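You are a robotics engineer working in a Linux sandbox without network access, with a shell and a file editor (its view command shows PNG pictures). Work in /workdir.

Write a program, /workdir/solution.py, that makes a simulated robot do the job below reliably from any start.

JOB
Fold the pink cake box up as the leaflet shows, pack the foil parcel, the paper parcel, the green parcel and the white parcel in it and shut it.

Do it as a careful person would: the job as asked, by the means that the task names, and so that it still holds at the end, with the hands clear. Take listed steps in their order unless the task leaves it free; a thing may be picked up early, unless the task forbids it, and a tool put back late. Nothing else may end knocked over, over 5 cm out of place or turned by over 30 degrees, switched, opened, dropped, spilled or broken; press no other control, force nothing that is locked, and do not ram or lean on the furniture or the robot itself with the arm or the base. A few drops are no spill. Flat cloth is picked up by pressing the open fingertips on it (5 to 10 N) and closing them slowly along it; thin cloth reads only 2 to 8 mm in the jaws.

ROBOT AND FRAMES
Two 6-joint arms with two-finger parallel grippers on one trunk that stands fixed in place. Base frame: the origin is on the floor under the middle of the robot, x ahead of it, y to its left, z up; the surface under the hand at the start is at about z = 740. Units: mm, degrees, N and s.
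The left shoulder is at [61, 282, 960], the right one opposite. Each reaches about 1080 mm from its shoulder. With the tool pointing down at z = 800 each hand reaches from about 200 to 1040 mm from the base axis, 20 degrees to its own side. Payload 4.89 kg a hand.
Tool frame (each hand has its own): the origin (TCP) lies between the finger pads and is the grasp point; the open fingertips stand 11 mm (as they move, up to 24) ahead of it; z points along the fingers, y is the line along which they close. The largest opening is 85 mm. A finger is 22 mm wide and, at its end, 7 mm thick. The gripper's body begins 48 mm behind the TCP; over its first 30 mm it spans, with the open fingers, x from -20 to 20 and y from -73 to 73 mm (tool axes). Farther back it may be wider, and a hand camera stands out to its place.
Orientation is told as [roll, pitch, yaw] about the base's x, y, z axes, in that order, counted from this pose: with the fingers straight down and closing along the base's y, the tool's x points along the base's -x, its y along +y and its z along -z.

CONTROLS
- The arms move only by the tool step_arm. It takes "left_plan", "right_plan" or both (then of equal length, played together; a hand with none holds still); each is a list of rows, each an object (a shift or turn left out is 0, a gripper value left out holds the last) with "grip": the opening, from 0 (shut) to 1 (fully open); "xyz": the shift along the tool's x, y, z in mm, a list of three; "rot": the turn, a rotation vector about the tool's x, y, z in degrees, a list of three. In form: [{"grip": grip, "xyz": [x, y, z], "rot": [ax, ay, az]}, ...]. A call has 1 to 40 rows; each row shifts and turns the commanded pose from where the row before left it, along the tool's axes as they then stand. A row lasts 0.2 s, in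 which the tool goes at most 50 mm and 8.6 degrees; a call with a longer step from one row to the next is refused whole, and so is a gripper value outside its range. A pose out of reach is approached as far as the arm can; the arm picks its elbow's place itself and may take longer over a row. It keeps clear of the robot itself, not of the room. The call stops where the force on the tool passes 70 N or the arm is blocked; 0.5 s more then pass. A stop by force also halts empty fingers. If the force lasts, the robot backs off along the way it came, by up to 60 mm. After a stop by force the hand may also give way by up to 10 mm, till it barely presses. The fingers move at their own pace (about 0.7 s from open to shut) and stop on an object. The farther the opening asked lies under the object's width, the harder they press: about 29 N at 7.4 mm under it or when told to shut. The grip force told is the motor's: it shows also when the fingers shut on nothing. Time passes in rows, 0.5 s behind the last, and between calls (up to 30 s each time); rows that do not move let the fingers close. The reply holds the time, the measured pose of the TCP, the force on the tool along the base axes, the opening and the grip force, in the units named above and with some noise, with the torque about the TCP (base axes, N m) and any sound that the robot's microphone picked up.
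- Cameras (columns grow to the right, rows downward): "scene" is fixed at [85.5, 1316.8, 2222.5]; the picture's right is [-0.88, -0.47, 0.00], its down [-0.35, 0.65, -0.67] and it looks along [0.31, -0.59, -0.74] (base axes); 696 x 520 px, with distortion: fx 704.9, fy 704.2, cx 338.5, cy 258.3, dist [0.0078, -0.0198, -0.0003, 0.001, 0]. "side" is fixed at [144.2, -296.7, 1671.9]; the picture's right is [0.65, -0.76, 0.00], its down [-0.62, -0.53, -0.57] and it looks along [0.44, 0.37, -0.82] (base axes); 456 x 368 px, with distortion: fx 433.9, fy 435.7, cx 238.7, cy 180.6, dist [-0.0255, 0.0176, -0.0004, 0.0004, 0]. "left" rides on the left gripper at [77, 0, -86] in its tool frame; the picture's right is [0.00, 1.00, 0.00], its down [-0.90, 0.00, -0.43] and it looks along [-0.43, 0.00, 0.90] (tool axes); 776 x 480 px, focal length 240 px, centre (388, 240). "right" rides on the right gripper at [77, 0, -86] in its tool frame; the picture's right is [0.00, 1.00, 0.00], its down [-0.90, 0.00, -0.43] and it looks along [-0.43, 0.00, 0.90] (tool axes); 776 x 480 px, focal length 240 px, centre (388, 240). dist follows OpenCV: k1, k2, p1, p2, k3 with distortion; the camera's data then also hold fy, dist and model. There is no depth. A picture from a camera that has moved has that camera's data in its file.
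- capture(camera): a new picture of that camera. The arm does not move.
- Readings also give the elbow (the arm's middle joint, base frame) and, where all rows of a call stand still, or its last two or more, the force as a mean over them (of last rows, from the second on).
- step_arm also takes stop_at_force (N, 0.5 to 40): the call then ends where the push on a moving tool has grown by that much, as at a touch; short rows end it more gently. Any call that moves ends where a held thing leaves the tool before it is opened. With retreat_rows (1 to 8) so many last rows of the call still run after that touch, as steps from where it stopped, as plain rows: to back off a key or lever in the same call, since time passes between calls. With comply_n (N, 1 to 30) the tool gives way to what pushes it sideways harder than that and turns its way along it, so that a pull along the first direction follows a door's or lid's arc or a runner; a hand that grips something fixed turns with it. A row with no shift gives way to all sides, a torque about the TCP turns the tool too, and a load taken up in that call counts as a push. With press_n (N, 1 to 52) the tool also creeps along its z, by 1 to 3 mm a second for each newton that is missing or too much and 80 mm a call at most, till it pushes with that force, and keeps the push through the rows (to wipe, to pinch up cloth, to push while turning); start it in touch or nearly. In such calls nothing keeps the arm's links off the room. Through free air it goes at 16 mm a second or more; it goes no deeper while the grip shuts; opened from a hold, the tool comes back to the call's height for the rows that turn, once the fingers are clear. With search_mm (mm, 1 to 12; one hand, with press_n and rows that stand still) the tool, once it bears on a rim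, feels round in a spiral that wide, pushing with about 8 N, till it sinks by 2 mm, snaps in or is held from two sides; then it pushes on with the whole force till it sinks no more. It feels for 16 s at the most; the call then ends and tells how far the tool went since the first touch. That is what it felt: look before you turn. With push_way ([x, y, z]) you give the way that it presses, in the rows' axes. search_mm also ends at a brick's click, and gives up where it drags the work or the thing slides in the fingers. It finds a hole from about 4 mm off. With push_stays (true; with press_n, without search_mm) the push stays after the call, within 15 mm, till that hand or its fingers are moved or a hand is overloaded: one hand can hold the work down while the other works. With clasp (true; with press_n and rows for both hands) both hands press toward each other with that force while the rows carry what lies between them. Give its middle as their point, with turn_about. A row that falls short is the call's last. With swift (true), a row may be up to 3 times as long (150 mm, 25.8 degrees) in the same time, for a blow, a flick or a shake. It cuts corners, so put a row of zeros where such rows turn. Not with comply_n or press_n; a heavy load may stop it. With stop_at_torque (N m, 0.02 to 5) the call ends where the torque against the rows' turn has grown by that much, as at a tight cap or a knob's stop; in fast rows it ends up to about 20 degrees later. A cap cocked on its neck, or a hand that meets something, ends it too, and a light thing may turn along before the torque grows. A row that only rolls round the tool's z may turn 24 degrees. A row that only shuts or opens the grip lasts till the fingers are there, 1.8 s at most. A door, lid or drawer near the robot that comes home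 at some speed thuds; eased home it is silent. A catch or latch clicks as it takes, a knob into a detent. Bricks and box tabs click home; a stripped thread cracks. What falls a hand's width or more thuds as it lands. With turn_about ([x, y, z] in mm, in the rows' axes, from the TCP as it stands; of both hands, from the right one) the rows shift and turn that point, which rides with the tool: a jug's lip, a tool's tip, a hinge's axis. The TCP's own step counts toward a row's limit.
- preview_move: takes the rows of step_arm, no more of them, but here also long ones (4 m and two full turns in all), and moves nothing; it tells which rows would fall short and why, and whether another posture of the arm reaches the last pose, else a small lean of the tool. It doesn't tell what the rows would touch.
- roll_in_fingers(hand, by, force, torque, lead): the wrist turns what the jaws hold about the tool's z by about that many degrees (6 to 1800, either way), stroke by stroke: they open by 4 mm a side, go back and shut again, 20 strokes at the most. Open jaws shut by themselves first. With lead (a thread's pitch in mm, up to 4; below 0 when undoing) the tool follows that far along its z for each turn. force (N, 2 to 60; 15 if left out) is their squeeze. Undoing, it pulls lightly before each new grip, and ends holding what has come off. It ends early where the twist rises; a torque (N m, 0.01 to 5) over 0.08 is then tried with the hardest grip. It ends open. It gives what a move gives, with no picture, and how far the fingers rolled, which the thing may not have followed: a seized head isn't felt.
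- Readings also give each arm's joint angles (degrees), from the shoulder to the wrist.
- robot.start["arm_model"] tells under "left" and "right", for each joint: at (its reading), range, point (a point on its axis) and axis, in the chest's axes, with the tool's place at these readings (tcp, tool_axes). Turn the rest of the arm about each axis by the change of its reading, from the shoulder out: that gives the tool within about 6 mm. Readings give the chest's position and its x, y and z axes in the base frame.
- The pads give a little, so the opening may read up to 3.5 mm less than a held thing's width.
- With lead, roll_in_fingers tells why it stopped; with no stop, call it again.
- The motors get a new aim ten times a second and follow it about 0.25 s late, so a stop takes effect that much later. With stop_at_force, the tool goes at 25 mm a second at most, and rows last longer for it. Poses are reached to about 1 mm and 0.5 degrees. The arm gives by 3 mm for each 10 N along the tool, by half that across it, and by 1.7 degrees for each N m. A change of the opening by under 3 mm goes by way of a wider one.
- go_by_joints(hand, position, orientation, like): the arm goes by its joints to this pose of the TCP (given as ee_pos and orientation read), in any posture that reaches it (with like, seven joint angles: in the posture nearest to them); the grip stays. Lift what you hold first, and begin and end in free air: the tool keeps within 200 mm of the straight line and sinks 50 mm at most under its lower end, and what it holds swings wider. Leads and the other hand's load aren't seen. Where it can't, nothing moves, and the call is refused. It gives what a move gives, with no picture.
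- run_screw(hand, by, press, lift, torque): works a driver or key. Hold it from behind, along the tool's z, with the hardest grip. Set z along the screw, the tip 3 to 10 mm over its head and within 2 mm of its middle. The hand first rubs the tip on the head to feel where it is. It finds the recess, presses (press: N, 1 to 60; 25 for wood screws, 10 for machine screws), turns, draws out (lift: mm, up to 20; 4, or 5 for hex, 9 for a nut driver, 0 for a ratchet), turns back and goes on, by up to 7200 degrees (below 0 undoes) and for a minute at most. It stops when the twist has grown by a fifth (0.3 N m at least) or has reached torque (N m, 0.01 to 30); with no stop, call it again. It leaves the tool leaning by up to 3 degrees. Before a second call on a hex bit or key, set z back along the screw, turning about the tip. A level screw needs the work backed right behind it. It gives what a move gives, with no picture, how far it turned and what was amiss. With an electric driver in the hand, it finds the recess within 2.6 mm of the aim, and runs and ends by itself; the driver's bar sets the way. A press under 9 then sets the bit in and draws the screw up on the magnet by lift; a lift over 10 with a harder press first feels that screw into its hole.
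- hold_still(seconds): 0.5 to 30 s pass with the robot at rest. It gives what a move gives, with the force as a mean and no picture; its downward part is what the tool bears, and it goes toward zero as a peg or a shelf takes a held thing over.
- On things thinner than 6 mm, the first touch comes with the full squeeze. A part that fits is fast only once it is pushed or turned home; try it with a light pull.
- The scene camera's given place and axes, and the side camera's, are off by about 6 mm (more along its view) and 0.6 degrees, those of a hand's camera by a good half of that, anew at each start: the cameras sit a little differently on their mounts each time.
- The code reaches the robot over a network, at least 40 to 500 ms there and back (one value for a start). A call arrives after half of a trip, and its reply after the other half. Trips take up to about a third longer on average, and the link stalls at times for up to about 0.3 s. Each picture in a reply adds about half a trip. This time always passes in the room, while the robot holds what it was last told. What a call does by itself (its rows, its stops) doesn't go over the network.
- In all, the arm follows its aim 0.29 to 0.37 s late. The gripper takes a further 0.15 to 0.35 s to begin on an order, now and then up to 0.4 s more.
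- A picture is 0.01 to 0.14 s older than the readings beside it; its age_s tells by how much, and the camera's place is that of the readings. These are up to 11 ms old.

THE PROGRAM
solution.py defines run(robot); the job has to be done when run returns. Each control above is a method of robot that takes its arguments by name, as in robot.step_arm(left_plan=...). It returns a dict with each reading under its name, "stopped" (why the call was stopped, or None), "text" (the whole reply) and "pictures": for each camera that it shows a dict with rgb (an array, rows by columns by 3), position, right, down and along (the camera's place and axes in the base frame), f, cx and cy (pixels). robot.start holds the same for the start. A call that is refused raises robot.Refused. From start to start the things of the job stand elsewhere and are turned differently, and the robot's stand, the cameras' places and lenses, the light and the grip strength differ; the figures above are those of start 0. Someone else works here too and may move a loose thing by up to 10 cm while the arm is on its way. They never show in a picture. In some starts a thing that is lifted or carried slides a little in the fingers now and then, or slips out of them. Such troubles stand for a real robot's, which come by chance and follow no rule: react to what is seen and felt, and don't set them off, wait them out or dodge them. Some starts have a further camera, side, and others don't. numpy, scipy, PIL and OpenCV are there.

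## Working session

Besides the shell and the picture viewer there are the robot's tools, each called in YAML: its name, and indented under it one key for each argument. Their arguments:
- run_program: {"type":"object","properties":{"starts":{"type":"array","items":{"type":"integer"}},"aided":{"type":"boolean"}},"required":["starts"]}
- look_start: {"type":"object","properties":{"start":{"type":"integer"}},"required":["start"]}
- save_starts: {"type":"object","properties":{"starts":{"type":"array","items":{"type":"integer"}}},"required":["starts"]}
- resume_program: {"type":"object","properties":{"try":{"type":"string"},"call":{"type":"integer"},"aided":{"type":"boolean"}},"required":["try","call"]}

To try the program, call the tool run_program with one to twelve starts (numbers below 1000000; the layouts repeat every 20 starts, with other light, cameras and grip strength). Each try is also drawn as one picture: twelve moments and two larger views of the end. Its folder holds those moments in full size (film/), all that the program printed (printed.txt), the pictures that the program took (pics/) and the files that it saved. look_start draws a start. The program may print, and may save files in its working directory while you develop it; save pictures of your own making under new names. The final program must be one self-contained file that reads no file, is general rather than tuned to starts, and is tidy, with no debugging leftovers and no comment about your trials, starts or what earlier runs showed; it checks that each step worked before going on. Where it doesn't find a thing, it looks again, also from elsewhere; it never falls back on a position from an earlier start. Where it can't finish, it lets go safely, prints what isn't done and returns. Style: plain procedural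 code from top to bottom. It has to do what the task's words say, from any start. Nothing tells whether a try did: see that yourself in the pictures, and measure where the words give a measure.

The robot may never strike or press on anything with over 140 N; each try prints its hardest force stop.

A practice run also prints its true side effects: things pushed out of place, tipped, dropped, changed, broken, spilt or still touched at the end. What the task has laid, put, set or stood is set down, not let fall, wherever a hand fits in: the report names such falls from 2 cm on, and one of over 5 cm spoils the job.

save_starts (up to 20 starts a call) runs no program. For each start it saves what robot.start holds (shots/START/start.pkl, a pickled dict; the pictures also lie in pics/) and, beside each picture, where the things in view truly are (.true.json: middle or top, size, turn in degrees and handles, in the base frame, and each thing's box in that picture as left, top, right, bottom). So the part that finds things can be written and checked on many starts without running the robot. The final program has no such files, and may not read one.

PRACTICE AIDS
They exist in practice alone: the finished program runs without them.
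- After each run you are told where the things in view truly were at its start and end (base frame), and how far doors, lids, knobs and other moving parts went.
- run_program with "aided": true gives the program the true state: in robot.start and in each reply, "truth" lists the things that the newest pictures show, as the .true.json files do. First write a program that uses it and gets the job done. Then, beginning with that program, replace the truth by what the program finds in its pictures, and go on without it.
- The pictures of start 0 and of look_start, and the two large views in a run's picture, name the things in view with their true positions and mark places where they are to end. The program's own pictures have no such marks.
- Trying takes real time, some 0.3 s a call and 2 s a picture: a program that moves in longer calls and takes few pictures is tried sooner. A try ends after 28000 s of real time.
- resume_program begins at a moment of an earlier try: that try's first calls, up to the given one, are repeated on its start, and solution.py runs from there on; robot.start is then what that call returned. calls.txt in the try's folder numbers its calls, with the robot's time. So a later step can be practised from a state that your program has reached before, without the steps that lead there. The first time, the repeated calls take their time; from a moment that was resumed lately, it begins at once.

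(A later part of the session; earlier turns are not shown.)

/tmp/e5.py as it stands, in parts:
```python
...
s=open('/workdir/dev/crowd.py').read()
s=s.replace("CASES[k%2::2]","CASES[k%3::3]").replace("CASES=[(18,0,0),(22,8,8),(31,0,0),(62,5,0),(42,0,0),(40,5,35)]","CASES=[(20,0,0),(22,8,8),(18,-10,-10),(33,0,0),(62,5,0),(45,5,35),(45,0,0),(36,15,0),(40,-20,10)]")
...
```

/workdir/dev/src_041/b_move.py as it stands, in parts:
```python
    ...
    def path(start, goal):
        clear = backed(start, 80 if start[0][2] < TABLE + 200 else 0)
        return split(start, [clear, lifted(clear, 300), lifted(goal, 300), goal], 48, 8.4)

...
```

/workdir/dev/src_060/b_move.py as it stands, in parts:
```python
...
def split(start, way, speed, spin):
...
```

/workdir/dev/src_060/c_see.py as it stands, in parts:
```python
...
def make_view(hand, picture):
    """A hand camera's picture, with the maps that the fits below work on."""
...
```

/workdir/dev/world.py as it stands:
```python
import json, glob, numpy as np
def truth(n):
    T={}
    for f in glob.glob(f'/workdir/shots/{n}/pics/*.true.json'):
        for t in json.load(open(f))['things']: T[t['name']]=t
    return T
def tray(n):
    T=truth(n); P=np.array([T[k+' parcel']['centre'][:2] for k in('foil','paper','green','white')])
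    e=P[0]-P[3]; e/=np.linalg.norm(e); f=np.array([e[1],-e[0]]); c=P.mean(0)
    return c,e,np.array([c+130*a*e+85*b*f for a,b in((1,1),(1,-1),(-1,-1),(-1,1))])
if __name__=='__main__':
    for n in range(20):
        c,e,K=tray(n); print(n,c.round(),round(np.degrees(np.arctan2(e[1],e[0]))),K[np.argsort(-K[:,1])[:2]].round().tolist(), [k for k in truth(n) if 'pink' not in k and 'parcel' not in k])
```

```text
truly, at the start (base frame, mm): pink cake box middle [470.0, 261.0, 741.0], turned -108.0 degrees; foil parcel middle [626.0, -141.0, 754.0], turned 112.0 degrees; pink cake box inside top [474.0, 260.0, 742.0], turned -108.0 degrees; paper parcel middle [570.0, -166.0, 754.0], turned 111.0 degrees; green parcel middle [513.0, -191.0, 754.0], turned 110.0 degrees; white parcel middle [456.0, -216.0, 754.0], turned 109.0 degrees; pink cake box back wall middle [563.0, 231.0, 741.0], turned to -0.0 degrees (shut 90.0, open 0.0); pink cake box left back ear middle [603.0, 358.0, 741.0], turned to 0.0 degrees (shut 90.0, open 0.0); pink cake box left lid wing middle [695.0, 316.0, 741.0], turned to 0.0 degrees (shut 90.0, open 0.0); pink cake box lid middle [655.0, 201.0, 741.0], turned to 0.0 degrees (shut 90.0, open 0.0); serving tray middle [541.0, -178.0, 745.0], turned 111.0 degrees; pink cake box left outer wall middle [513.0, 392.0, 741.0], turned to 0.0 degrees (shut 90.0, open 0.0); pink cake box left wall top middle [524.0, 425.0, 741.0], turned to 0.0 degrees (shut 90.0, open 0.0); pink cake box left inner wall middle [534.0, 457.0, 741.0], turned to 0.0 degrees (shut 90.0, open 0.0); pink cake box tuck flap middle [744.0, 171.0, 741.0], turned to -0.0 degrees (shut 90.0, open 0.0); pink cake box right back ear middle [520.0, 105.0, 741.0], turned to 0.0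 degrees (shut 90.0, open 0.0)
truly, at the end (base frame, mm): pink cake box middle [466.0, 160.0, 741.0], turned -80.0 degrees; foil parcel middle [465.0, 41.0, 758.0], turned 10.0 degrees; pink cake box inside top [470.0, 161.0, 742.0], turned -80.0 degrees; paper parcel middle [464.0, 112.0, 752.0], turned 10.0 degrees; green parcel middle [513.0, -191.0, 754.0], turned 110.0 degrees; white parcel middle [466.0, 195.0, 752.0], turned 10.0 degrees; pink cake box right lid wing middle [572.0, 79.0, 874.0], turned to 87.5 degrees (shut 90.0, open 0.0); serving tray middle [541.0, -178.0, 745.0], turned 111.0 degrees; pink cake box right wall top middle [483.0, 58.0, 805.0], turned to 83.5 degrees (shut 90.0, open 0.0); cake box leaflet middle [723.0, 651.0, 873.0], turned -78.0 degrees; pink cake box right front ear middle [445.0, 51.0, 774.0], turned to 89.5 degrees (shut 90.0, open 0.0); pink cake box right outer wall middle [484.0, 56.0, 773.0], turned to 89.6 degrees (shut 90.0, open 0.0); pink cake box right inner wall middle [483.0, 61.0, 774.0], turned to 95.8 degrees (shut 90.0, open 0.0); pink cake box right back ear middle [522.0, 65.0, 774.0], turned to 89.5 degrees (shut 90.0, open 0.0); pink cake box tuck flap middle [600.0, 184.0, 938.0], turned to 54.7 degrees (shut 90.0, open 0.0); red tea towel middle [358.0, -452.0, 758.0], its own corners [[350.0, -553.0, 741.0], [299.0, -440.0, 743.0], [318.0, -353.0, 745.0], [464.0, -444.0, 741.0]], 21% lying open
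truly, parts that move: pink cake box back wall turns from 90 (shut) to 0 (open) degrees: -0 at the start, -0.1 to 156.2 on the way, 85.2 at the end; pink cake box left back ear turns from 90 (shut) to 0 (open) degrees: 0 at the start, -29 to 139.4 on the way, 89.6 at the end; pink cake box left lid wing turns from 90 (shut) to 0 (open) degrees: 0 at the start, 0 to 147.1 on the way, 87.4 at the end; pink cake box lid turns from 90 (shut) to 0 (open) degrees: 0 at the start, -55.4 to 1.2 on the way, -30.5 at the end; pink cake box left outer wall turns from 90 (shut) to 0 (open) degrees: 0 at the start, -0.1 to 90.4 on the way, 89.6 at the end; pink cake box left wall top turns from 90 (shut) to 0 (open) degrees: 0 at the start, -0.6 to 91 on the way, 82.1 at the end; pink cake box left inner wall turns from 90 (shut) to 0 (open) degrees: 0 at the start, 0 to 130.1 on the way, 97.4 at the end; pink cake box tuck flap turns from 90 (shut) to 0 (open) degrees: -0 at the start, -12 to 114.5 on the way, 54.7 at the end
While trying to drop the foil parcel: the fingers did not get round the parcel
While trying to pack the paper parcel: the paper parcel was not found
While trying to pack the paper parcel: the paper parcel was not found
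While trying to pack the paper parcel: the paper parcel was not found
While trying to pack the paper parcel: the paper parcel was not found
While trying to pack the paper parcel: the paper parcel was not found
While trying to pack the paper parcel: the paper parcel was not found
Not done, nor what follows it: pack the paper parcel

start 178: the program ran to its end; ended at 1877 s after 600 calls; force stops 0; side effects: cb foil was dropped, not set down; cb paper was dropped, not set down; foil parcel was let fall 8 cm into its place; paper parcel was let fall 9 cm into its place; picture: runs/062_start178/film.png
truly, at the start (base frame, mm): pink cake box middle [545.0, 197.0, 741.0], turned 0.0 degrees; foil parcel middle [434.0, -179.0, 754.0], turned -87.0 degrees; pink cake box inside top [545.0, 201.0, 742.0], turned 0.0 degrees; paper parcel middle [496.0, -174.0, 754.0], turned -88.0 degrees; green parcel middle [558.0, -169.0, 754.0], turned -89.0 degrees; white parcel middle [620.0, -164.0, 754.0], turned -90.0 degrees; serving tray middle [527.0, -172.0, 745.0], turned -88.0 degrees; pink cake box right back ear middle [679.0, 292.0, 741.0], turned to 0.0 degrees (shut 90.0, open 0.0); pink cake box right outer wall middle [683.0, 196.0, 741.0], turned to 0.0 degrees (shut 90.0, open 0.0); pink cake box right wall top middle [718.0, 196.0, 741.0], turned to 0.0 degrees (shut 90.0, open 0.0); pink cake box right inner wall middle [751.0, 196.0, 741.0], turned to 0.0 degrees (shut 90.0, open 0.0); pink cake box right lid wing middle [668.0, 393.0, 741.0], turned to 0.0 degrees (shut 90.0, open 0.0); pink cake box back wall middle [546.0, 295.0, 741.0], turned to -0.0 degrees (shut 90.0, open 0.0); pink cake box lid middle [546.0, 391.0, 741.0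], turned to 0.0 degrees (shut 90.0, open 0.0); blue dish cloth middle [640.0, -498.0, 759.0], its own corners [[735.0, -559.0, 743.0], [688.0, -467.0, 742.0], [603.0, -407.0, 741.0], [598.0, -608.0, 742.0]], 26% lying open; pink cake box right front ear middle [678.0, 99.0, 741.0], turned to -0.0 degrees (shut 90.0, open 0.0)
truly, at the end (base frame, mm): pink cake box middle [465.0, 162.0, 741.0], turned -80.0 degrees; foil parcel middle [461.0, 118.0, 752.0], turned -170.0 degrees; pink cake box inside top [469.0, 163.0, 742.0], turned -80.0 degrees; paper parcel middle [477.0, 36.0, 750.0], turned -171.0 degrees; green parcel middle [558.0, -169.0, 754.0], turned -89.0 degrees; white parcel middle [464.0, 197.0, 752.0], turned -172.0 degrees; serving tray middle [527.0, -172.0, 745.0], turned -88.0 degrees; pink cake box right lid wing middle [572.0, 82.0, 874.0], turned to 89.8 degrees (shut 90.0, open 0.0); pink cake box right wall top middle [483.0, 60.0, 805.0], turned to 83.4 degrees (shut 90.0, open 0.0); pink cake box right front ear middle [445.0, 53.0, 774.0], turned to 89.5 degrees (shut 90.0, open 0.0); pink cake box right outer wall middle [484.0, 58.0, 773.0], turned to 89.6 degrees (shut 90.0, open 0.0); pink cake box right inner wall middle [483.0, 63.0, 774.0], turned to 95.9 degrees (shut 90.0, open 0.0); pink cake box right back ear middle [522.0, 67.0, 774.0], turned to 89.5 degrees (shut 90.0, open 0.0); cake box leaflet middle [760.0, 593.0, 873.0], turned -77.0 degrees; pink cake box tuck flap middle [598.0, 186.0, 937.0], turned to 58.2 degrees (shut 90.0, open 0.0)
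truly, parts that move: pink cake box right back ear turns from 90 (shut) to 0 (open) degrees: 0 at the start, -44.6 to 139.3 on the way, 89.5 at the end; pink cake box right outer wall turns from 90 (shut) to 0 (open) degrees: 0 at the start, -0.2 to 90.4 on the way, 89.6 at the end; pink cake box right wall top turns from 90 (shut) to 0 (open) degrees: 0 at the start, -0.5 to 87.7 on the way, 83.4 at the end; pink cake box right inner wall turns from 90 (shut) to 0 (open) degrees: 0 at the start, 0 to 127 on the way, 95.9 at the end; pink cake box right lid wing turns from 90 (shut) to 0 (open) degrees: 0 at the start, 0 to 151.5 on the way, 89.8 at the end; pink cake box back wall turns from 90 (shut) to 0 (open) degrees: -0 at the start, -0.1 to 154 on the way, 84.5 at the end; pink cake box lid turns from 90 (shut) to 0 (open) degrees: 0 at the start, -52.9 to 2 on the way, -29.7 at the end; pink cake box right front ear turns from 90 (shut) to 0 (open) degrees: -0 at the start, -18.4 to 139.5 on the way, 89.5 at the end
While trying to pack the paper parcel: the parcel came down on something
While trying to pack the paper parcel: the parcel came down on something
While trying to pack the paper parcel: the parcel came down on something
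Not done, nor what follows it: pack the paper parcel
```

```bash
cd /workdir; for d in runs/062_*; do echo $d; grep -E "CASE|TAKEN|STOWED|PRINT" $d/log.txt | sed -e 's/PRINT While trying to //' -e 's/  */ /g' | cut -c1-90 | uniq -c | sed 's/^ *1 //'| tr '\n' '|' | sed 's/CASE/\n  CASE/g'; echo; done
```

```text
runs/062_start100
TAKEN foil|
  CASE foil open-197 doneTrue at [ -20. -208. 20.] yaw2 tilt12|TAKEN foil|
  CASE foil open-126 doneTrue at [ -14. -127. 10.] yaw-0 tilt0|STOWED foil|
  CASE paper open-147 doneFalse at [ 27. -319. 14.] yaw-29 tilt0|TAKEN paper|
  CASE paper open-147 doneTrue at [ -11. -133. 10.] yaw-1 tilt0|TAKEN paper|
  CASE paper open-128 doneTrue at [ -13. -143. 10.] yaw-0 tilt0|STOWED paper|TAKEN green|
  CASE green open-157 doneTrue at [ -14. -158. 10.] yaw4 tilt0|drop the green parcel: the green parcel was not found|
  CASE green open-86 doneFalse at [ -14. -158. 10.] yaw4 tilt0|drop the green parcel: the green parcel was not found|
  CASE green open-86 doneFalse at [ -15. -159. 10.] yaw4 tilt0|drop the green parcel: the green parcel was not found|
  CASE green open-86 doneFalse at [ -14. -159. 10.] yaw4 tilt0|drop the green parcel: the green parcel was not found|
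  CASE green open-86 doneFalse at [ -14. -159. 10.] yaw4 tilt0|drop the green parcel: the green parcel was not found|
  CASE green open-86 doneFalse at [ -14. -159. 10.] yaw4 tilt0|drop the green parcel: the green parcel was not found|
  CASE green open-86 doneFalse at [ -14. -159. 10.] yaw4 tilt0|PRINT Not done, nor what follows it: drop the green parcel|
runs/062_start101
TAKEN foil|
  CASE foil open-190 doneTrue at [ -13. -175. 10.] yaw2 tilt0|TAKEN foil|
  CASE foil open-96 doneTrue at [-14. -77. 20.] yaw1 tilt90|STOWED foil|TAKEN paper|
  CASE paper open-152 doneTrue at [ -11. -155. 10.] yaw0 tilt0|TAKEN paper|
  CASE paper open-73 doneTrue at [-12. -28. 12.] yaw1 tilt180|      5 pack the paper parcel: the paper parcel was not found|PRINT Not done, nor what follows it: pack the paper parcel|
runs/062_start102
TAKEN foil|
  CASE foil open-190 doneTrue at [ -11. -184. 10.] yaw21 tilt0|TAKEN foil|
  CASE foil open-114 doneTrue at [ -13. -123. 10.] yaw-0 tilt0|STOWED foil|
  CASE paper open-158 doneFalse at [ -57. -331. 14.] yaw-66 tilt0|TAKEN paper|
  CASE paper open-158 doneTrue at [ -12. -156. 10.] yaw-1 tilt0|TAKEN paper|
  CASE paper open-105 doneTrue at [-12. -63. 12.] yaw-2 tilt180|      5 pack the paper parcel: the paper parcel was not found|PRINT Not done, nor what follows it: pack the paper parcel|
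runs/062_start103
TAKEN foil|
  CASE foil open-189 doneTrue at [ -13. -184. 10.] yaw-0 tilt0|TAKEN foil|
  CASE foil open-137 doneTrue at [ -13. -151. 10.] yaw0 tilt0|STOWED foil|TAKEN paper|
  CASE paper open-166 doneTrue at [ -13. -161. 10.] yaw1 tilt0|TAKEN paper|
  CASE paper open-70 doneTrue at [-10. -51. 12.] yaw-0 tilt180|      5 pack the paper parcel: the paper parcel was not found|PRINT Not done, nor what follows it: pack the paper parcel|
runs/062_start104
TAKEN foil|
  CASE foil open-157 doneTrue at [ -10. -135. 10.] yaw-2 tilt0|TAKEN foil|drop the foil parcel: the right hand was stopped: stopped in row 4 (right hand): the held |
  CASE foil open-134 doneFalse at [ -10. -195. 10.] yaw-6 tilt0|
  CASE foil open-134 doneFalse at [ -8. -139. 10.] yaw-5 tilt0|TAKEN foil|drop the foil parcel: the right hand was stopped: stopped in row 4 (right hand): the held |
  CASE foil open-134 doneFalse at [ -10. -194. 10.] yaw-4 tilt0|
  CASE foil open-134 doneFalse at [ -4. -136. 10.] yaw-4 tilt0|TAKEN foil|
  CASE foil open-134 doneTrue at [ -77. -188. 10.] yaw-4 tilt0|STOWED foil|
  CASE paper open-143 doneFalse at [ 57. -337. 14.] yaw26 tilt0|TAKEN paper|
  CASE paper open-143 doneTrue at [ -9. -126. 10.] yaw-6 tilt0|TAKEN paper|
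  CASE paper open-127 doneTrue at [ -13. -133. 10.] yaw-0 tilt180|STOWED paper|TAKEN green|
  CASE green open-183 doneTrue at [ -11. -186. 10.] yaw11 tilt0|drop the green parcel: the green parcel was not found|
  CASE green open-71 doneFalse at [ -11. -186. 10.] yaw12 tilt0|drop the green parcel: the green parcel was not found|
  CASE green open-71 doneFalse at [ -11. -186. 10.] yaw12 tilt0|drop the green parcel: the green parcel was not found|
  CASE green open-71 doneFalse at [ -11. -186. 10.] yaw12 tilt0|drop the green parcel: the green parcel was not found|
  CASE green open-71 doneFalse at [ -11. -186. 10.] yaw12 tilt0|drop the green parcel: the green parcel was not found|
  CASE green open-71 doneFalse at [ -11. -186. 10.] yaw12 tilt0|drop the green parcel: the green parcel was not found|
  CASE green open-71 doneFalse at [ -11. -186. 10.] yaw12 tilt0|PRINT Not done, nor what follows it: drop the green parcel|
runs/062_start105
TAKEN foil|drop the foil parcel: the right hand was stopped: stopped in row 8 (right hand): the held |
  CASE foil open-150 doneFalse at [ 203. -430. 14.] yaw56 tilt0|TAKEN foil|
  CASE foil open-150 doneTrue at [ -9. -162. 10.] yaw-2 tilt0|TAKEN foil|
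  CASE foil open-73 doneTrue at [-11. -50. 12.] yaw-0 tilt180|STOWED foil|TAKEN paper|
  CASE paper open-191 doneTrue at [ -12. -210. 10.] yaw1 tilt0|TAKEN paper|
  CASE paper open-91 doneTrue at [ -9. -85. 20.] yaw2 tilt90|      5 pack the paper parcel: the paper parcel was not found|PRINT Not done, nor what follows it: pack the paper parcel|
runs/062_start106
TAKEN foil|
  CASE foil open-203 doneTrue at [ -15. -191. 10.] yaw0 tilt0|TAKEN foil|
  CASE foil open-104 doneTrue at [ -10. -145. 10.] yaw-4 tilt180|STOWED foil|TAKEN paper|
  CASE paper open-196 doneTrue at [ -13. -192. 10.] yaw0 tilt0|TAKEN paper|
  CASE paper open-74 doneTrue at [-13. -49. 12.] yaw2 tilt0|STOWED paper|TAKEN green|
  CASE green open-194 doneTrue at [ -11. -195. 10.] yaw2 tilt0|drop the green parcel: the green parcel was not found|
  CASE green open-140 doneFalse at [ -11. -195. 10.] yaw2 tilt0|
  CASE green open-140 doneFalse at [ -14. -154. 10.] yaw2 tilt0|drop the green parcel: the green parcel was not found|
  CASE green open-140 doneFalse at [ -14. -154. 10.] yaw2 tilt0|drop the green parcel: the green parcel was not found|
  CASE green open-140 doneFalse at [ -14. -154. 10.] yaw2 tilt0|drop the green parcel: the green parcel was not found|
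  CASE green open-140 doneFalse at [ -14. -154. 10.] yaw2 tilt0|drop the green parcel: the green parcel was not found|
  CASE green open-140 doneFalse at [ -14. -154. 10.] yaw2 tilt0|PRINT Not done, nor what follows it: drop the green parcel|
runs/062_start107
TAKEN foil|
  CASE foil open-196 doneTrue at [ -11. -197. 20.] yaw-1 tilt6|drop the foil parcel: the fingers did not get round the parcel|
  CASE foil open-131 doneFalse at [ -46. -192. 19.] yaw-5 tilt11|TAKEN foil|
  CASE foil open-131 doneTrue at [ -11. -127. 10.] yaw-0 tilt0|STOWED foil|
  CASE paper open-193 doneFalse at [ 74. -272. 14.] yaw-15 tilt0|TAKEN paper|
  CASE paper open-193 doneTrue at [ -10. -201. 20.] yaw-2 tilt6|TAKEN paper|
  CASE paper open-111 doneTrue at [ -12. -129. 10.] yaw4 tilt0|STOWED paper|TAKEN green|
  CASE green open-140 doneTrue at [ -9. -127. 10.] yaw-0 tilt0|drop the green parcel: the green parcel was not found|
  CASE green open-113 doneFalse at [ -10. -199. 10.] yaw-1 tilt0|
  CASE green open-113 doneFalse at [ -9. -128. 10.] yaw-0 tilt0|drop the green parcel: the green parcel was not found|
  CASE green open-113 doneFalse at [ -10. -199. 10.] yaw-0 tilt0|
  CASE green open-113 doneFalse at [ -10. -128. 10.] yaw-0 tilt0|drop the green parcel: the green parcel was not found|
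  CASE green open-113 doneFalse at [ -11. -200. 10.] yaw-1 tilt0|
  CASE green open-113 doneFalse at [ -9. -127. 10.] yaw-0 tilt0|PRINT Not done, nor what follows it: drop the green parcel|
runs/062_start110
TAKEN foil|
  CASE foil open-182 doneTrue at [ -20. -178. 17.] yaw2 tilt8|TAKEN foil|
  CASE foil open-99 doneTrue at [ -9. -130. 10.] yaw-2 tilt180|pack the foil parcel: the fingers did not get round the parcel|STOWED foil|
  CASE paper open-202 doneFalse at [ 68. -319. 14.] yaw-18 tilt0|TAKEN paper|
  CASE paper open-202 doneTrue at [ -17. -192. 17.] yaw4 tilt8|drop the paper parcel: the paper parcel was not found|
  CASE paper open-127 doneFalse at [ -16. -189. 17.] yaw5 tilt8|drop the paper parcel: the paper parcel was not found|
  CASE paper open-127 doneFalse at [ -19. -184. 17.] yaw7 tilt7|drop the paper parcel: the paper parcel was not found|
  CASE paper open-127 doneFalse at [ -19. -184. 17.] yaw7 tilt7|drop the paper parcel: the fingers did not get round the parcel|
  CASE paper open-127 doneFalse at [ -22. -198. 17.] yaw10 tilt7|drop the paper parcel: the paper parcel was not found|
  CASE paper open-127 doneFalse at [ -22. -197. 17.] yaw10 tilt7|drop the paper parcel: the paper parcel was not found|
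  CASE paper open-127 doneFalse at [ -23. -197. 17.] yaw10 tilt7|PRINT Not done, nor what follows it: drop the paper parcel|
runs/062_start112
TAKEN foil|
  CASE foil open-165 doneTrue at [ -12. -154. 10.] yaw-2 tilt0|TAKEN foil|
  CASE foil open-75 doneTrue at [-12. -44. 12.] yaw-0 tilt180|STOWED foil|TAKEN paper|
  CASE paper open-192 doneTrue at [ -13. -208. 10.] yaw-0 tilt0|TAKEN paper|
  CASE paper open-113 doneTrue at [ -13. -134. 10.] yaw-1 tilt180|PRINT While letting go: the left hand was stopped: out of reach|      4 pack the paper parcel: the paper parcel was not found|PRINT Not done, nor what follows it: pack the paper parcel|
runs/062_start174
TAKEN foil|
  CASE foil open-158 doneTrue at [ -16. -148. 10.] yaw1 tilt0|drop the foil parcel: the fingers did not get round the parcel|
  CASE foil open-97 doneFalse at [ 36. -200. 10.] yaw0 tilt0|
  CASE foil open-97 doneFalse at [ 42. -124. 10.] yaw-1 tilt0|TAKEN foil|
  CASE foil open-97 doneTrue at [ -15. -121. 18.] yaw-1 tilt90|STOWED foil|TAKEN paper|
  CASE paper open-183 doneTrue at [ -13. -196. 10.] yaw0 tilt0|TAKEN paper|
  CASE paper open-91 doneTrue at [-13. -46. 12.] yaw0 tilt180|      6 pack the paper parcel: the paper parcel was not found|PRINT Not done, nor what follows it: pack the paper parcel|
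runs/062_start178
TAKEN foil|
  CASE foil open-204 doneTrue at [ -13. -207. 10.] yaw-0 tilt0|TAKEN foil|
  CASE foil open-86 doneTrue at [-10. -46. 12.] yaw-1 tilt180|STOWED foil|TAKEN paper|
  CASE paper open-188 doneTrue at [ -11. -174. 10.] yaw-0 tilt0|TAKEN paper|
  CASE paper open-127 doneTrue at [ -11. -130. 10.] yaw0 tilt0|      3 pack the paper parcel: the parcel came down on something|PRINT Not done, nor what follows it: pack the paper parcel|
```

```bash
cd /workdir && for s in 100 104 107; do echo == $s; awk '/CASE green/{f=1} f' runs/062_start$s/log.txt | grep -E "parcels|CASE|PRINT|TOUCH" | cut -c1-170 | head -12; done; for s in 101 102 112; do echo == $s; awk '/CASE paper.*tilt180/{f=1} f' runs/062_start$s/log.txt | grep -E "parcels|CASE|PRINT|TOUCH" | cut -c1-170 | head -8; done; cat dev/pk.py | head -50; cat dev/pf.py | head -40
```

```text
== 100
CASE green open-157 doneTrue at [ -14. -158.   10.] yaw4 tilt0
584    parcels white:[ 1.  -0.3]-1 c1.00 green:[ 3.9 -3.7]1 c0.67
586    parcels green:[ 4.  -0.5]3 c0.59
588    parcels green:[-1. -2.]2 c0.54
590    parcels
592    parcels white:[0.1 0.1]-0 c1.00 green:[ 3.2 -3.8]2 c0.71
594    parcels green:[ 4.2 -0.9]1 c0.59
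596    parcels green:[ 2.5 -0.4]3 c0.60
598    parcels green:[ 4. -0.]3 c0.61
600    parcels foil:[-0.2  2.3]-1 c0.96 paper:[-0.3  1.3]-1 c0.76 green:[2.5 3.3]1 c0.68
602    parcels green:[-3.6 -1.1]3 c0.55
604    parcels unknown:at[493.8   3.1  15.6] c0.51
== 104
CASE green open-183 doneTrue at [ -11. -186.   10.] yaw11 tilt0
757    parcels green:[ 4.7 -2.4]-0 c0.71
759    parcels foil:[ 2. -1.]-0 c0.59 green:[-2.4 -1.3]3 c0.55
761    parcels green:[-2.7 -0.8]-0 c0.56 foil:[2.6 0.2]-3 c0.55
763    parcels foil:[4.2 1. ]1 c0.59 green:[-3.2  0.3]-0 c0.55
765    parcels green:[ 2.2 -5.6]1 c0.70
767    parcels foil:[ 1.8 -1. ]-0 c0.60 green:[-3.3 -0.9]-1 c0.59
769    parcels foil:[ 2.4 -1.3]-0 c0.62 green:[-3.6 -1. ]-0 c0.57
771    parcels foil:[ 2.3 -1.4]0 c0.62 green:[-3.2 -1.6]2 c0.55
773    parcels white:[0.1 0.2]-0 c0.95 foil:[1.5 1.6]-2 c0.74 paper:[-0.1  0.5]0 c0.60 green:[-1.3 12.1]-5 c0.52
775    parcels foil:[ 2.5 -0.3]-1 c0.69 green:[2.7 2.9]-1 c0.61
777    parcels foil:[ 2.2 -1.1]-0 c0.60 green:[3.3 2.1]0 c0.60
== 107
CASE green open-140 doneTrue at [  -9. -127.   10.] yaw-0 tilt0
683    parcels white:[-0.3 -0.8]1 c1.00 green:[-2.  0.]2 c0.74 unknown:at[ 618.4 -399.    59.7] c0.65
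685    parcels paper:[-1.1 -0.9]1 c0.84 unknown:at[481.7  35.9  10.4] c0.71
687    parcels white:[-0.7 -0. ]1 c1.00 green:[ 0.1 -1.4]0 c0.74
689    parcels paper:[-0.8 -0.8]0 c0.85 green:[-4.5  0.7]0 c0.83
702    parcels white:[-0.5 -0.8]1 c1.00 unknown:at[ 621.4 -397.5   59.8] c0.66 unknown:at[ 596.2 -363.7   54.6] c0.64 green:[ 0.3 -4.3]1 c0.59
704    parcels unknown:at[481.7  35.1  10.3] c0.54
706    parcels white:[-0.9 -0. ]0 c1.00 green:[-0.  -4.1]3 c0.60
708    parcels unknown:at[481.3  35.1  10.4] c0.54
710    parcels foil:[-1.6  4.3]0 c0.88 paper:[-1.  -0.8]1 c0.83
712    parcels white:[-0.3 -1. ]1 c0.99 green:[-2.  -5.1]1 c0.59 unknown:at[ 404.7 -360.   108.3] c0.57
714    parcels green:[-4.2 -0.3]0 c0.64
== 101
CASE paper open-73 doneTrue at [-12. -28.  12.] yaw1 tilt180
498    parcels foil:[1. 1.]-0 c0.83 EDGE white:[0.3 1.3]3 c0.71 paper:[0.7 2.1]-0 c0.63
500    parcels foil:[0.9 0.7]-1 c0.98 EDGE white:[-0.2 -0.2]3 c0.79 paper:[0.1 0.4]-0 c0.63
502    parcels foil:[0.1 1. ]0 c0.95 EDGE foil:[ -2.1 113.3]-1 c0.70 paper:[2.7 1.2]0 c0.56
504    parcels foil:[-0.2  0.9]0 c0.95 EDGE foil:[ -2.3 113.1]-1 c0.69 paper:[0.  0.8]-1 c0.61
506    parcels foil:[-0.5  0.8]0 c0.70 EDGE foil:[ -2.8 113. ]-1 c0.70 paper:[-0.4  0.5]0 c0.60
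508    parcels green:[1.8 0.6]-0 c0.99
510    parcels green:[0.9 0.8]-0 c0.98
== 102
CASE paper open-105 doneTrue at [-12. -63.  12.] yaw-2 tilt180
560    parcels foil:[0.8 1.5]0 c0.70 paper:[0.1 2. ]0 c0.64
562    parcels foil:[0.1 2.1]-0 c0.71 paper:[-0.9  1.5]0 c0.57
564    parcels paper:[-1.  1.]-0 c0.55
566    parcels paper:[-1.3  1.3]-0 c0.55
568    parcels paper:[-1.3  1.5]-1 c0.56
570    parcels white:[1.6 0.5]0 c1.00 green:[2.3 0.3]1 c0.98
572    parcels white:[0.7 0.7]-0 c0.98 green:[ 2.6 -2.6]1 c0.94
== 112
CASE paper open-113 doneTrue at [ -13. -134.   10.] yaw-1 tilt180
477    parcels white:[-0.   0.9]0 c1.00 green:[0.6 1.1]-0 c0.99 paper:[ 1.6 -1.6]-0 c0.69 unknown:at[ 635.4 -402.7   83.6] c0.65 EDGE
479    parcels paper:[-1.7  1.1]0 c0.64
481    parcels paper:[-1.6  1.3]-0 c0.65
PRINT While letting go: the left hand was stopped: out of reach
494    parcels white:[0.1 0.5]-0 c1.00 green:[0.9 0.6]-0 c0.99 unknown:at[ 635.2 -402.9   83.2] c0.66 EDGE paper:[ 1.9 -1.9]-0 c0.60
496    parcels paper:[-1.3  0.9]0 c0.61
498    parcels paper:[-1.7  0.9]0 c0.61
import sys,os; sys.path.insert(0,'/workdir/dev'); import kin
os.makedirs('/tmp/mock',exist_ok=True); os.chdir('/tmp/mock'); FROM=0
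exec(open('/workdir/dev/lib2.py').read())
LAY={0:(616,230,-9),1:(466,247,55),2:(435,213,-25),3:(491,273,7),4:(575,193,-23),5:(451,199,-1),6:(550,264,16),7:(567,245,99),8:(494,174,2),9:(479,164,-30),10:(551,243,125),11:(482,299,-13),12:(512,260,-31),13:(422,107,-34),14:(470,261,-18),15:(450,220,-21),16:(555,188,102),17:(409,170,-16),18:(545,197,90),19:(557,260,-26)}
def C(h,p,R,w=0,q=None,world=False):
    if not world: p,R,_=W(p,R,None,reach(w))
    n=2
    if q is None: q=kin.q0(h); n=5
    p0,Rz,_,_=kin.fk(h,q); rv=Rot.from_matrix(Rz.T@R).as_rotvec()
    for t in np.linspace(0,1,n)[1:]: q,e,m=kin.ik(h,p0+(p-p0)*t,Rz@Rot.from_rotvec(rv*t).as_matrix(),q)
    c=kin.capsules(h,q,w)
    return c,min((round(m.min()*5),'j%d'%m.argmin()+h[0]),(99 if e<1 else -round(e),'reach'+h[0]),(round(kin.selfgap(c)[0])+10,'self'+h[0])),q
def G(a,b): g=kin.gap(a,b); return round(g[0]),g[1]+'/'+g[2]
exec(open('/workdir/dev/off.py').read())
def feats(view,place):
    def g(us,vs): return np.array([sample(p,to_pixels(view,on_table(place,np.array([(u,v,24) for u in us for v in vs])))) for p in view.shade])
    e=g([s*u for s in(-1,1) for u in range(30,41)],np.linspace(-10,10,15)); l=g(range(-20,21),np.linspace(-6,6,7))
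    e2=g([s*u for s in(-1,1) for u in range(30,38)],np.linspace(-8,8,15))
    return f"rgb{np.exp(np.median(e,1)).round()} spread{np.ptp(np.percentile(e[1],[5,95])):.2f} {np.ptp(np.percentile(e2[1],[5,95])):.2f} rel{np.percentile(e[1],10)-np.percentile(l[1],85):.2f} lab{np.exp(np.percentile(l,85,axis=1)).round()}"
for s in (3,8,12,13,15,17):
    A=views(f'039_start{s}'); V=[A[i] for i in (0,1,2,4,5)]; T=json.load(open(f'/workdir/runs/039_start{s}/truth.json'))
    S.mount={'left':np.zeros(6),'right':np.zeros(6)}
    S.place,S.folds,S.mount,sh=fit_outline(V,true_flat(T),{},(),('left','right'))
    for v in (A[0],A[3]):
        P=find_parcels(v,vec(580,-150),270)
        print(s,*[f"{k} {(p.place[:2]-T[k+' parcel']['centre'][:2]).round(1)} {wrap(p.place[2]-T[k+' parcel']['yaw'],180):.1f} c{p.contrast:.2f} w{p.size[1]:.0f} |" for k,p in sorted(P.items())])
        for k in('foil','white'): t=T[k+' parcel']; print('     ',k,feats(v,(*t['centre'][:2],t['yaw'])))
```

```bash
cd /workdir && cat > dev/pfit.py <<'E'
"""offline: parcel finder over logged looks"""
import sys,glob,json,pickle,os
import numpy as np,cv2
exec(''.join(open(f).read() for f in sorted(glob.glob('/workdir/src/*.py'))))
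from PIL import Image
def looks(run):
    f=open(run+'/looks.pkl','rb'); out=[]
    while True:
        try: out.append(pickle.load(f))
        except EOFError: return out
def picfiles(run):
    return sorted(glob.glob(run+'/pics/*.png'),key=lambda f:int(os.path.basename(f).split('_')[0]))
def load(path,hand='right'):
    d=json.load(open(path[:-4]+'.json')); d['rgb']=np.array(Image.open(path).convert('RGB')); return make_view(hand,d)
E
ls runs/062_start100/pics | sed -n '1,12p'; cat runs/062_start100/pics/$(ls runs/062_start100/pics | sed -n 11p) | head -30; cat dev/off.py; grep -c capture runs/062_start100/calls.txt; ls runs/062_start100/pics/*.png | wc -l
```

```text
000_left.json
000_left.png
000_right.json
000_right.png
000_scene.json
000_scene.png
000_side.json
000_side.png
002_right.json
002_right.png
005_right.json
005_right.png
{"position": [539.2, 0.7, 1229.4], "right": [-1.0, 0.0012, -0.0022], "down": [0.0002, 0.9051, 0.4252], "along": [0.0025, 0.4252, -0.9051], "f": 240.5, "cx": 388.0, "cy": 240.0, "age_s": 0.042}import sys,glob,json,time; sys.path.insert(0,'/workdir/dev')
for f in sorted(glob.glob('/workdir/src/*.py')): exec(compile(open(f).read(),f,'exec'))
np.set_printoptions(precision=2,suppress=True,linewidth=170)
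S.mount={'left':np.zeros(6),'right':np.zeros(6)}
def load(p):
    d=json.load(open(p[:-4]+'.json')); d['rgb']=cv2.imread(p)[...,::-1]; return make_view(p[:-4].split('_')[-1],d)
def views(run): return [load(p) for p in sorted(glob.glob(f'/workdir/runs/{run}/pics/*.png')) if '/000' not in p and ('left' in p or 'right' in p)]
def overlay(v,place,folds,k=1):
    im=cv2.resize((v.rgb[...,::-1]-8).clip(0,255).astype(np.uint8),None,fx=k,fy=k,interpolation=cv2.INTER_CUBIC)
    for o in folded(folds).values(): cv2.polylines(im,[np.round(((to_pixels(v,on_table(place,o))+.5)*k-.5)*8).astype(np.int32)],True,(0,255,0),1,cv2.LINE_AA,3)
    return im
PIV={'front wall':(-66,0),'back wall':(66,0),'left outer wall':(0,105.8),'right outer wall':(0,-105.8),'left wall top':(0,169.7),'right wall top':(0,-169.7),'tuck flap':(259.6,0),'lid':(130,0),'left inner wall':(0,174.6),'right inner wall':(0,-174.6)}
def true_flat(T):
    P=[(PIV[n],T[n]['pivot'][:2]) for n in PIV if n in T]; A,B=(np.array([complex(*p[i]) for p in P]) for i in(0,1))
    z=np.sum((B-B.mean())*np.conj(A-A.mean())); z/=abs(z); c=B.mean()-z*A.mean(); return vec(c.real,c.imag,np.degrees(np.angle(z)))
import pickle
def looks(run):
    f=open(f'/workdir/runs/{run}/looks.pkl','rb'); L=[]
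    while True:
        try: L.append(pickle.load(f))
        except EOFError: break
    caps=sorted({n for l in L for n,c in l['pics']}); files=[p for p in sorted(glob.glob(f'/workdir/runs/{run}/pics/*.png'),key=lambda p:int(p.split('/')[-1].split('_')[0])) if '/000' not in p]
    m=dict(zip(caps,files))
    for l in L: l['files']=[m[n] for n,c in l['pics']]; l['call']=l['pics'][-1][0] if l['pics'] else -1
    return L
def tfolds(l):
    f=dict(l['after'][1]); f.update({n:l['T'][n]['now'] for n in f if n in l['T'] and 'now' in l['T'][n]}); return f
S.cream=np.log([205,195,162])
221
225
```

```bash
cd /workdir && rm dev/pfit.py && cat > /tmp/a.py <<'E'
exec(open('/workdir/dev/off.py').read())
ims=[]
for run,calls in (('100',(586,590)),('104',(759,)),('107',(685,704)),('101',(500,)),('102',(564,)),('112',(479,)),('105',None),('110',None),('174',None),('106',None)):
    L=[l for l in looks('062_start'+run) if l['name']=='parcels']
    sel=[l for l in L if l['call'] in calls] if calls else [l for l in L if len(l['args']) and l['args'][1]==120][-1:]
    for l in sel:
        im=cv2.imread(l['files'][0])[60:320,240:540]; im=cv2.resize(im,None,fx=1.3,fy=1.3,interpolation=cv2.INTER_CUBIC); cv2.putText(im,f"{run}/{l['call']}",(3,14),0,0.5,(0,255,255),1); ims.append(im)
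while len(ims)%4: ims.append(np.zeros_like(ims[0]))
cv2.imwrite('/tmp/s.png',np.vstack([np.hstack(ims[i:i+4]) for i in range(0,len(ims),4)]))
E
python3 /tmp/a.py
```

```text
(no output)
```

View /tmp/s.png

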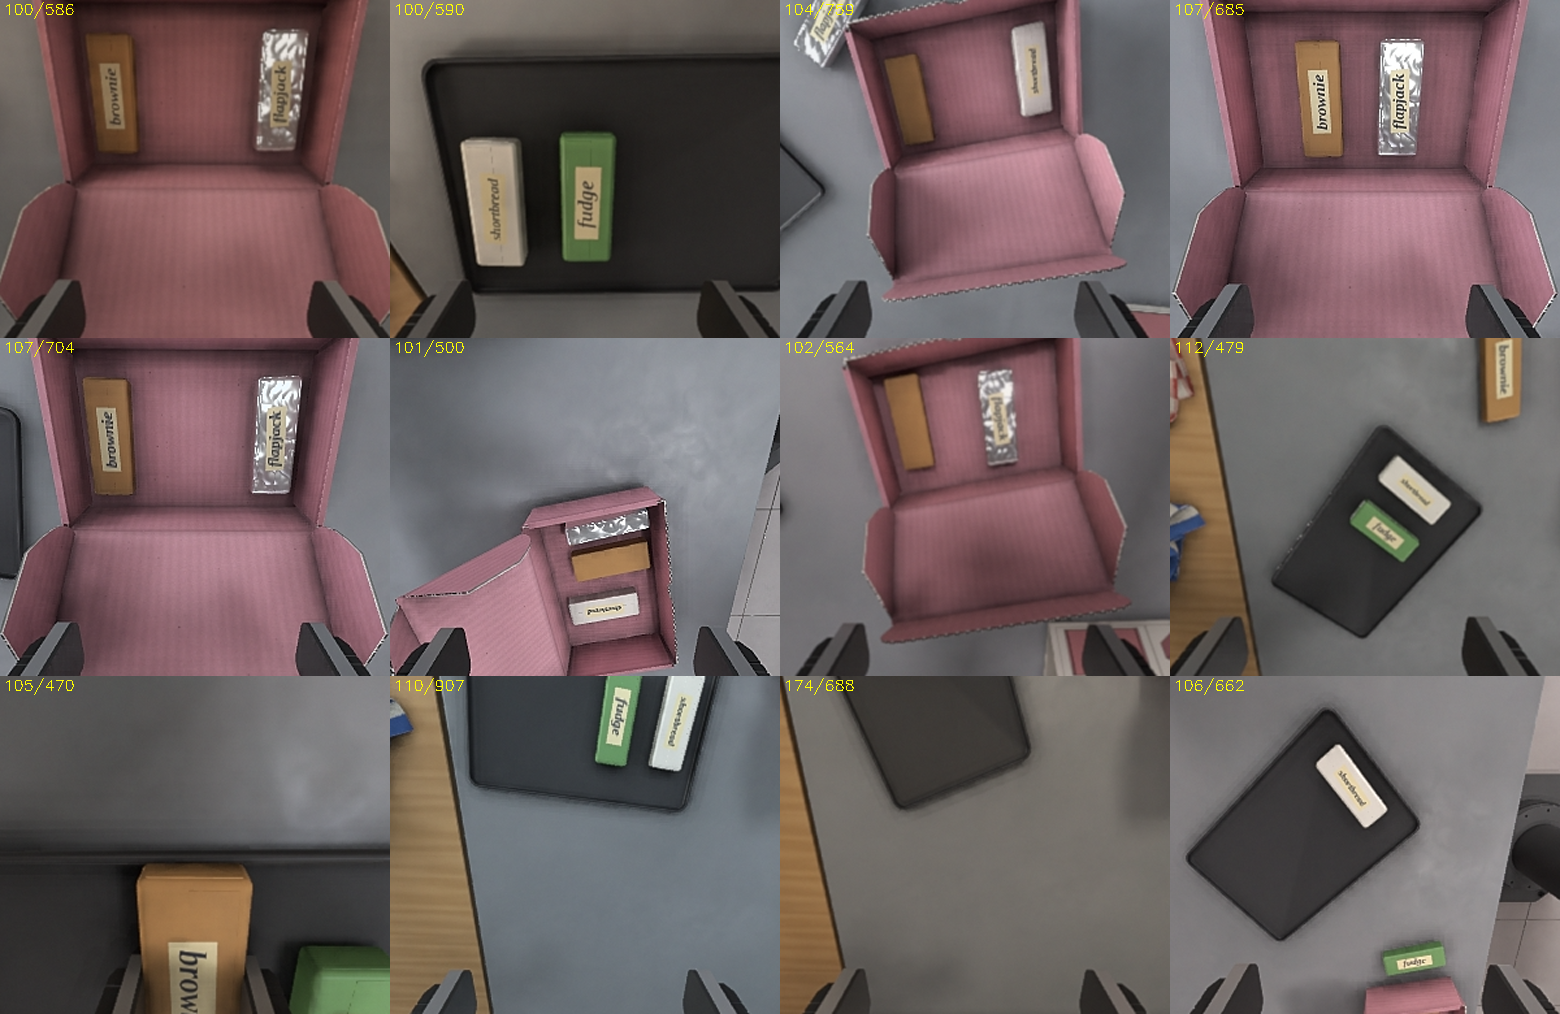

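```bash
cd /workdir && python3 - <<'E'
s=open('dev/off.py').read()
s=s.replace("caps=sorted({n for l in L for n,c in l['pics']});","caps=[int(l.split()[0]) for l in open(f'/workdir/runs/{run}/calls.txt') if 'capture' in l];")
open('dev/off.py','w').write(s)
E
python3 /tmp/a.py
```

```text
(no output)
```

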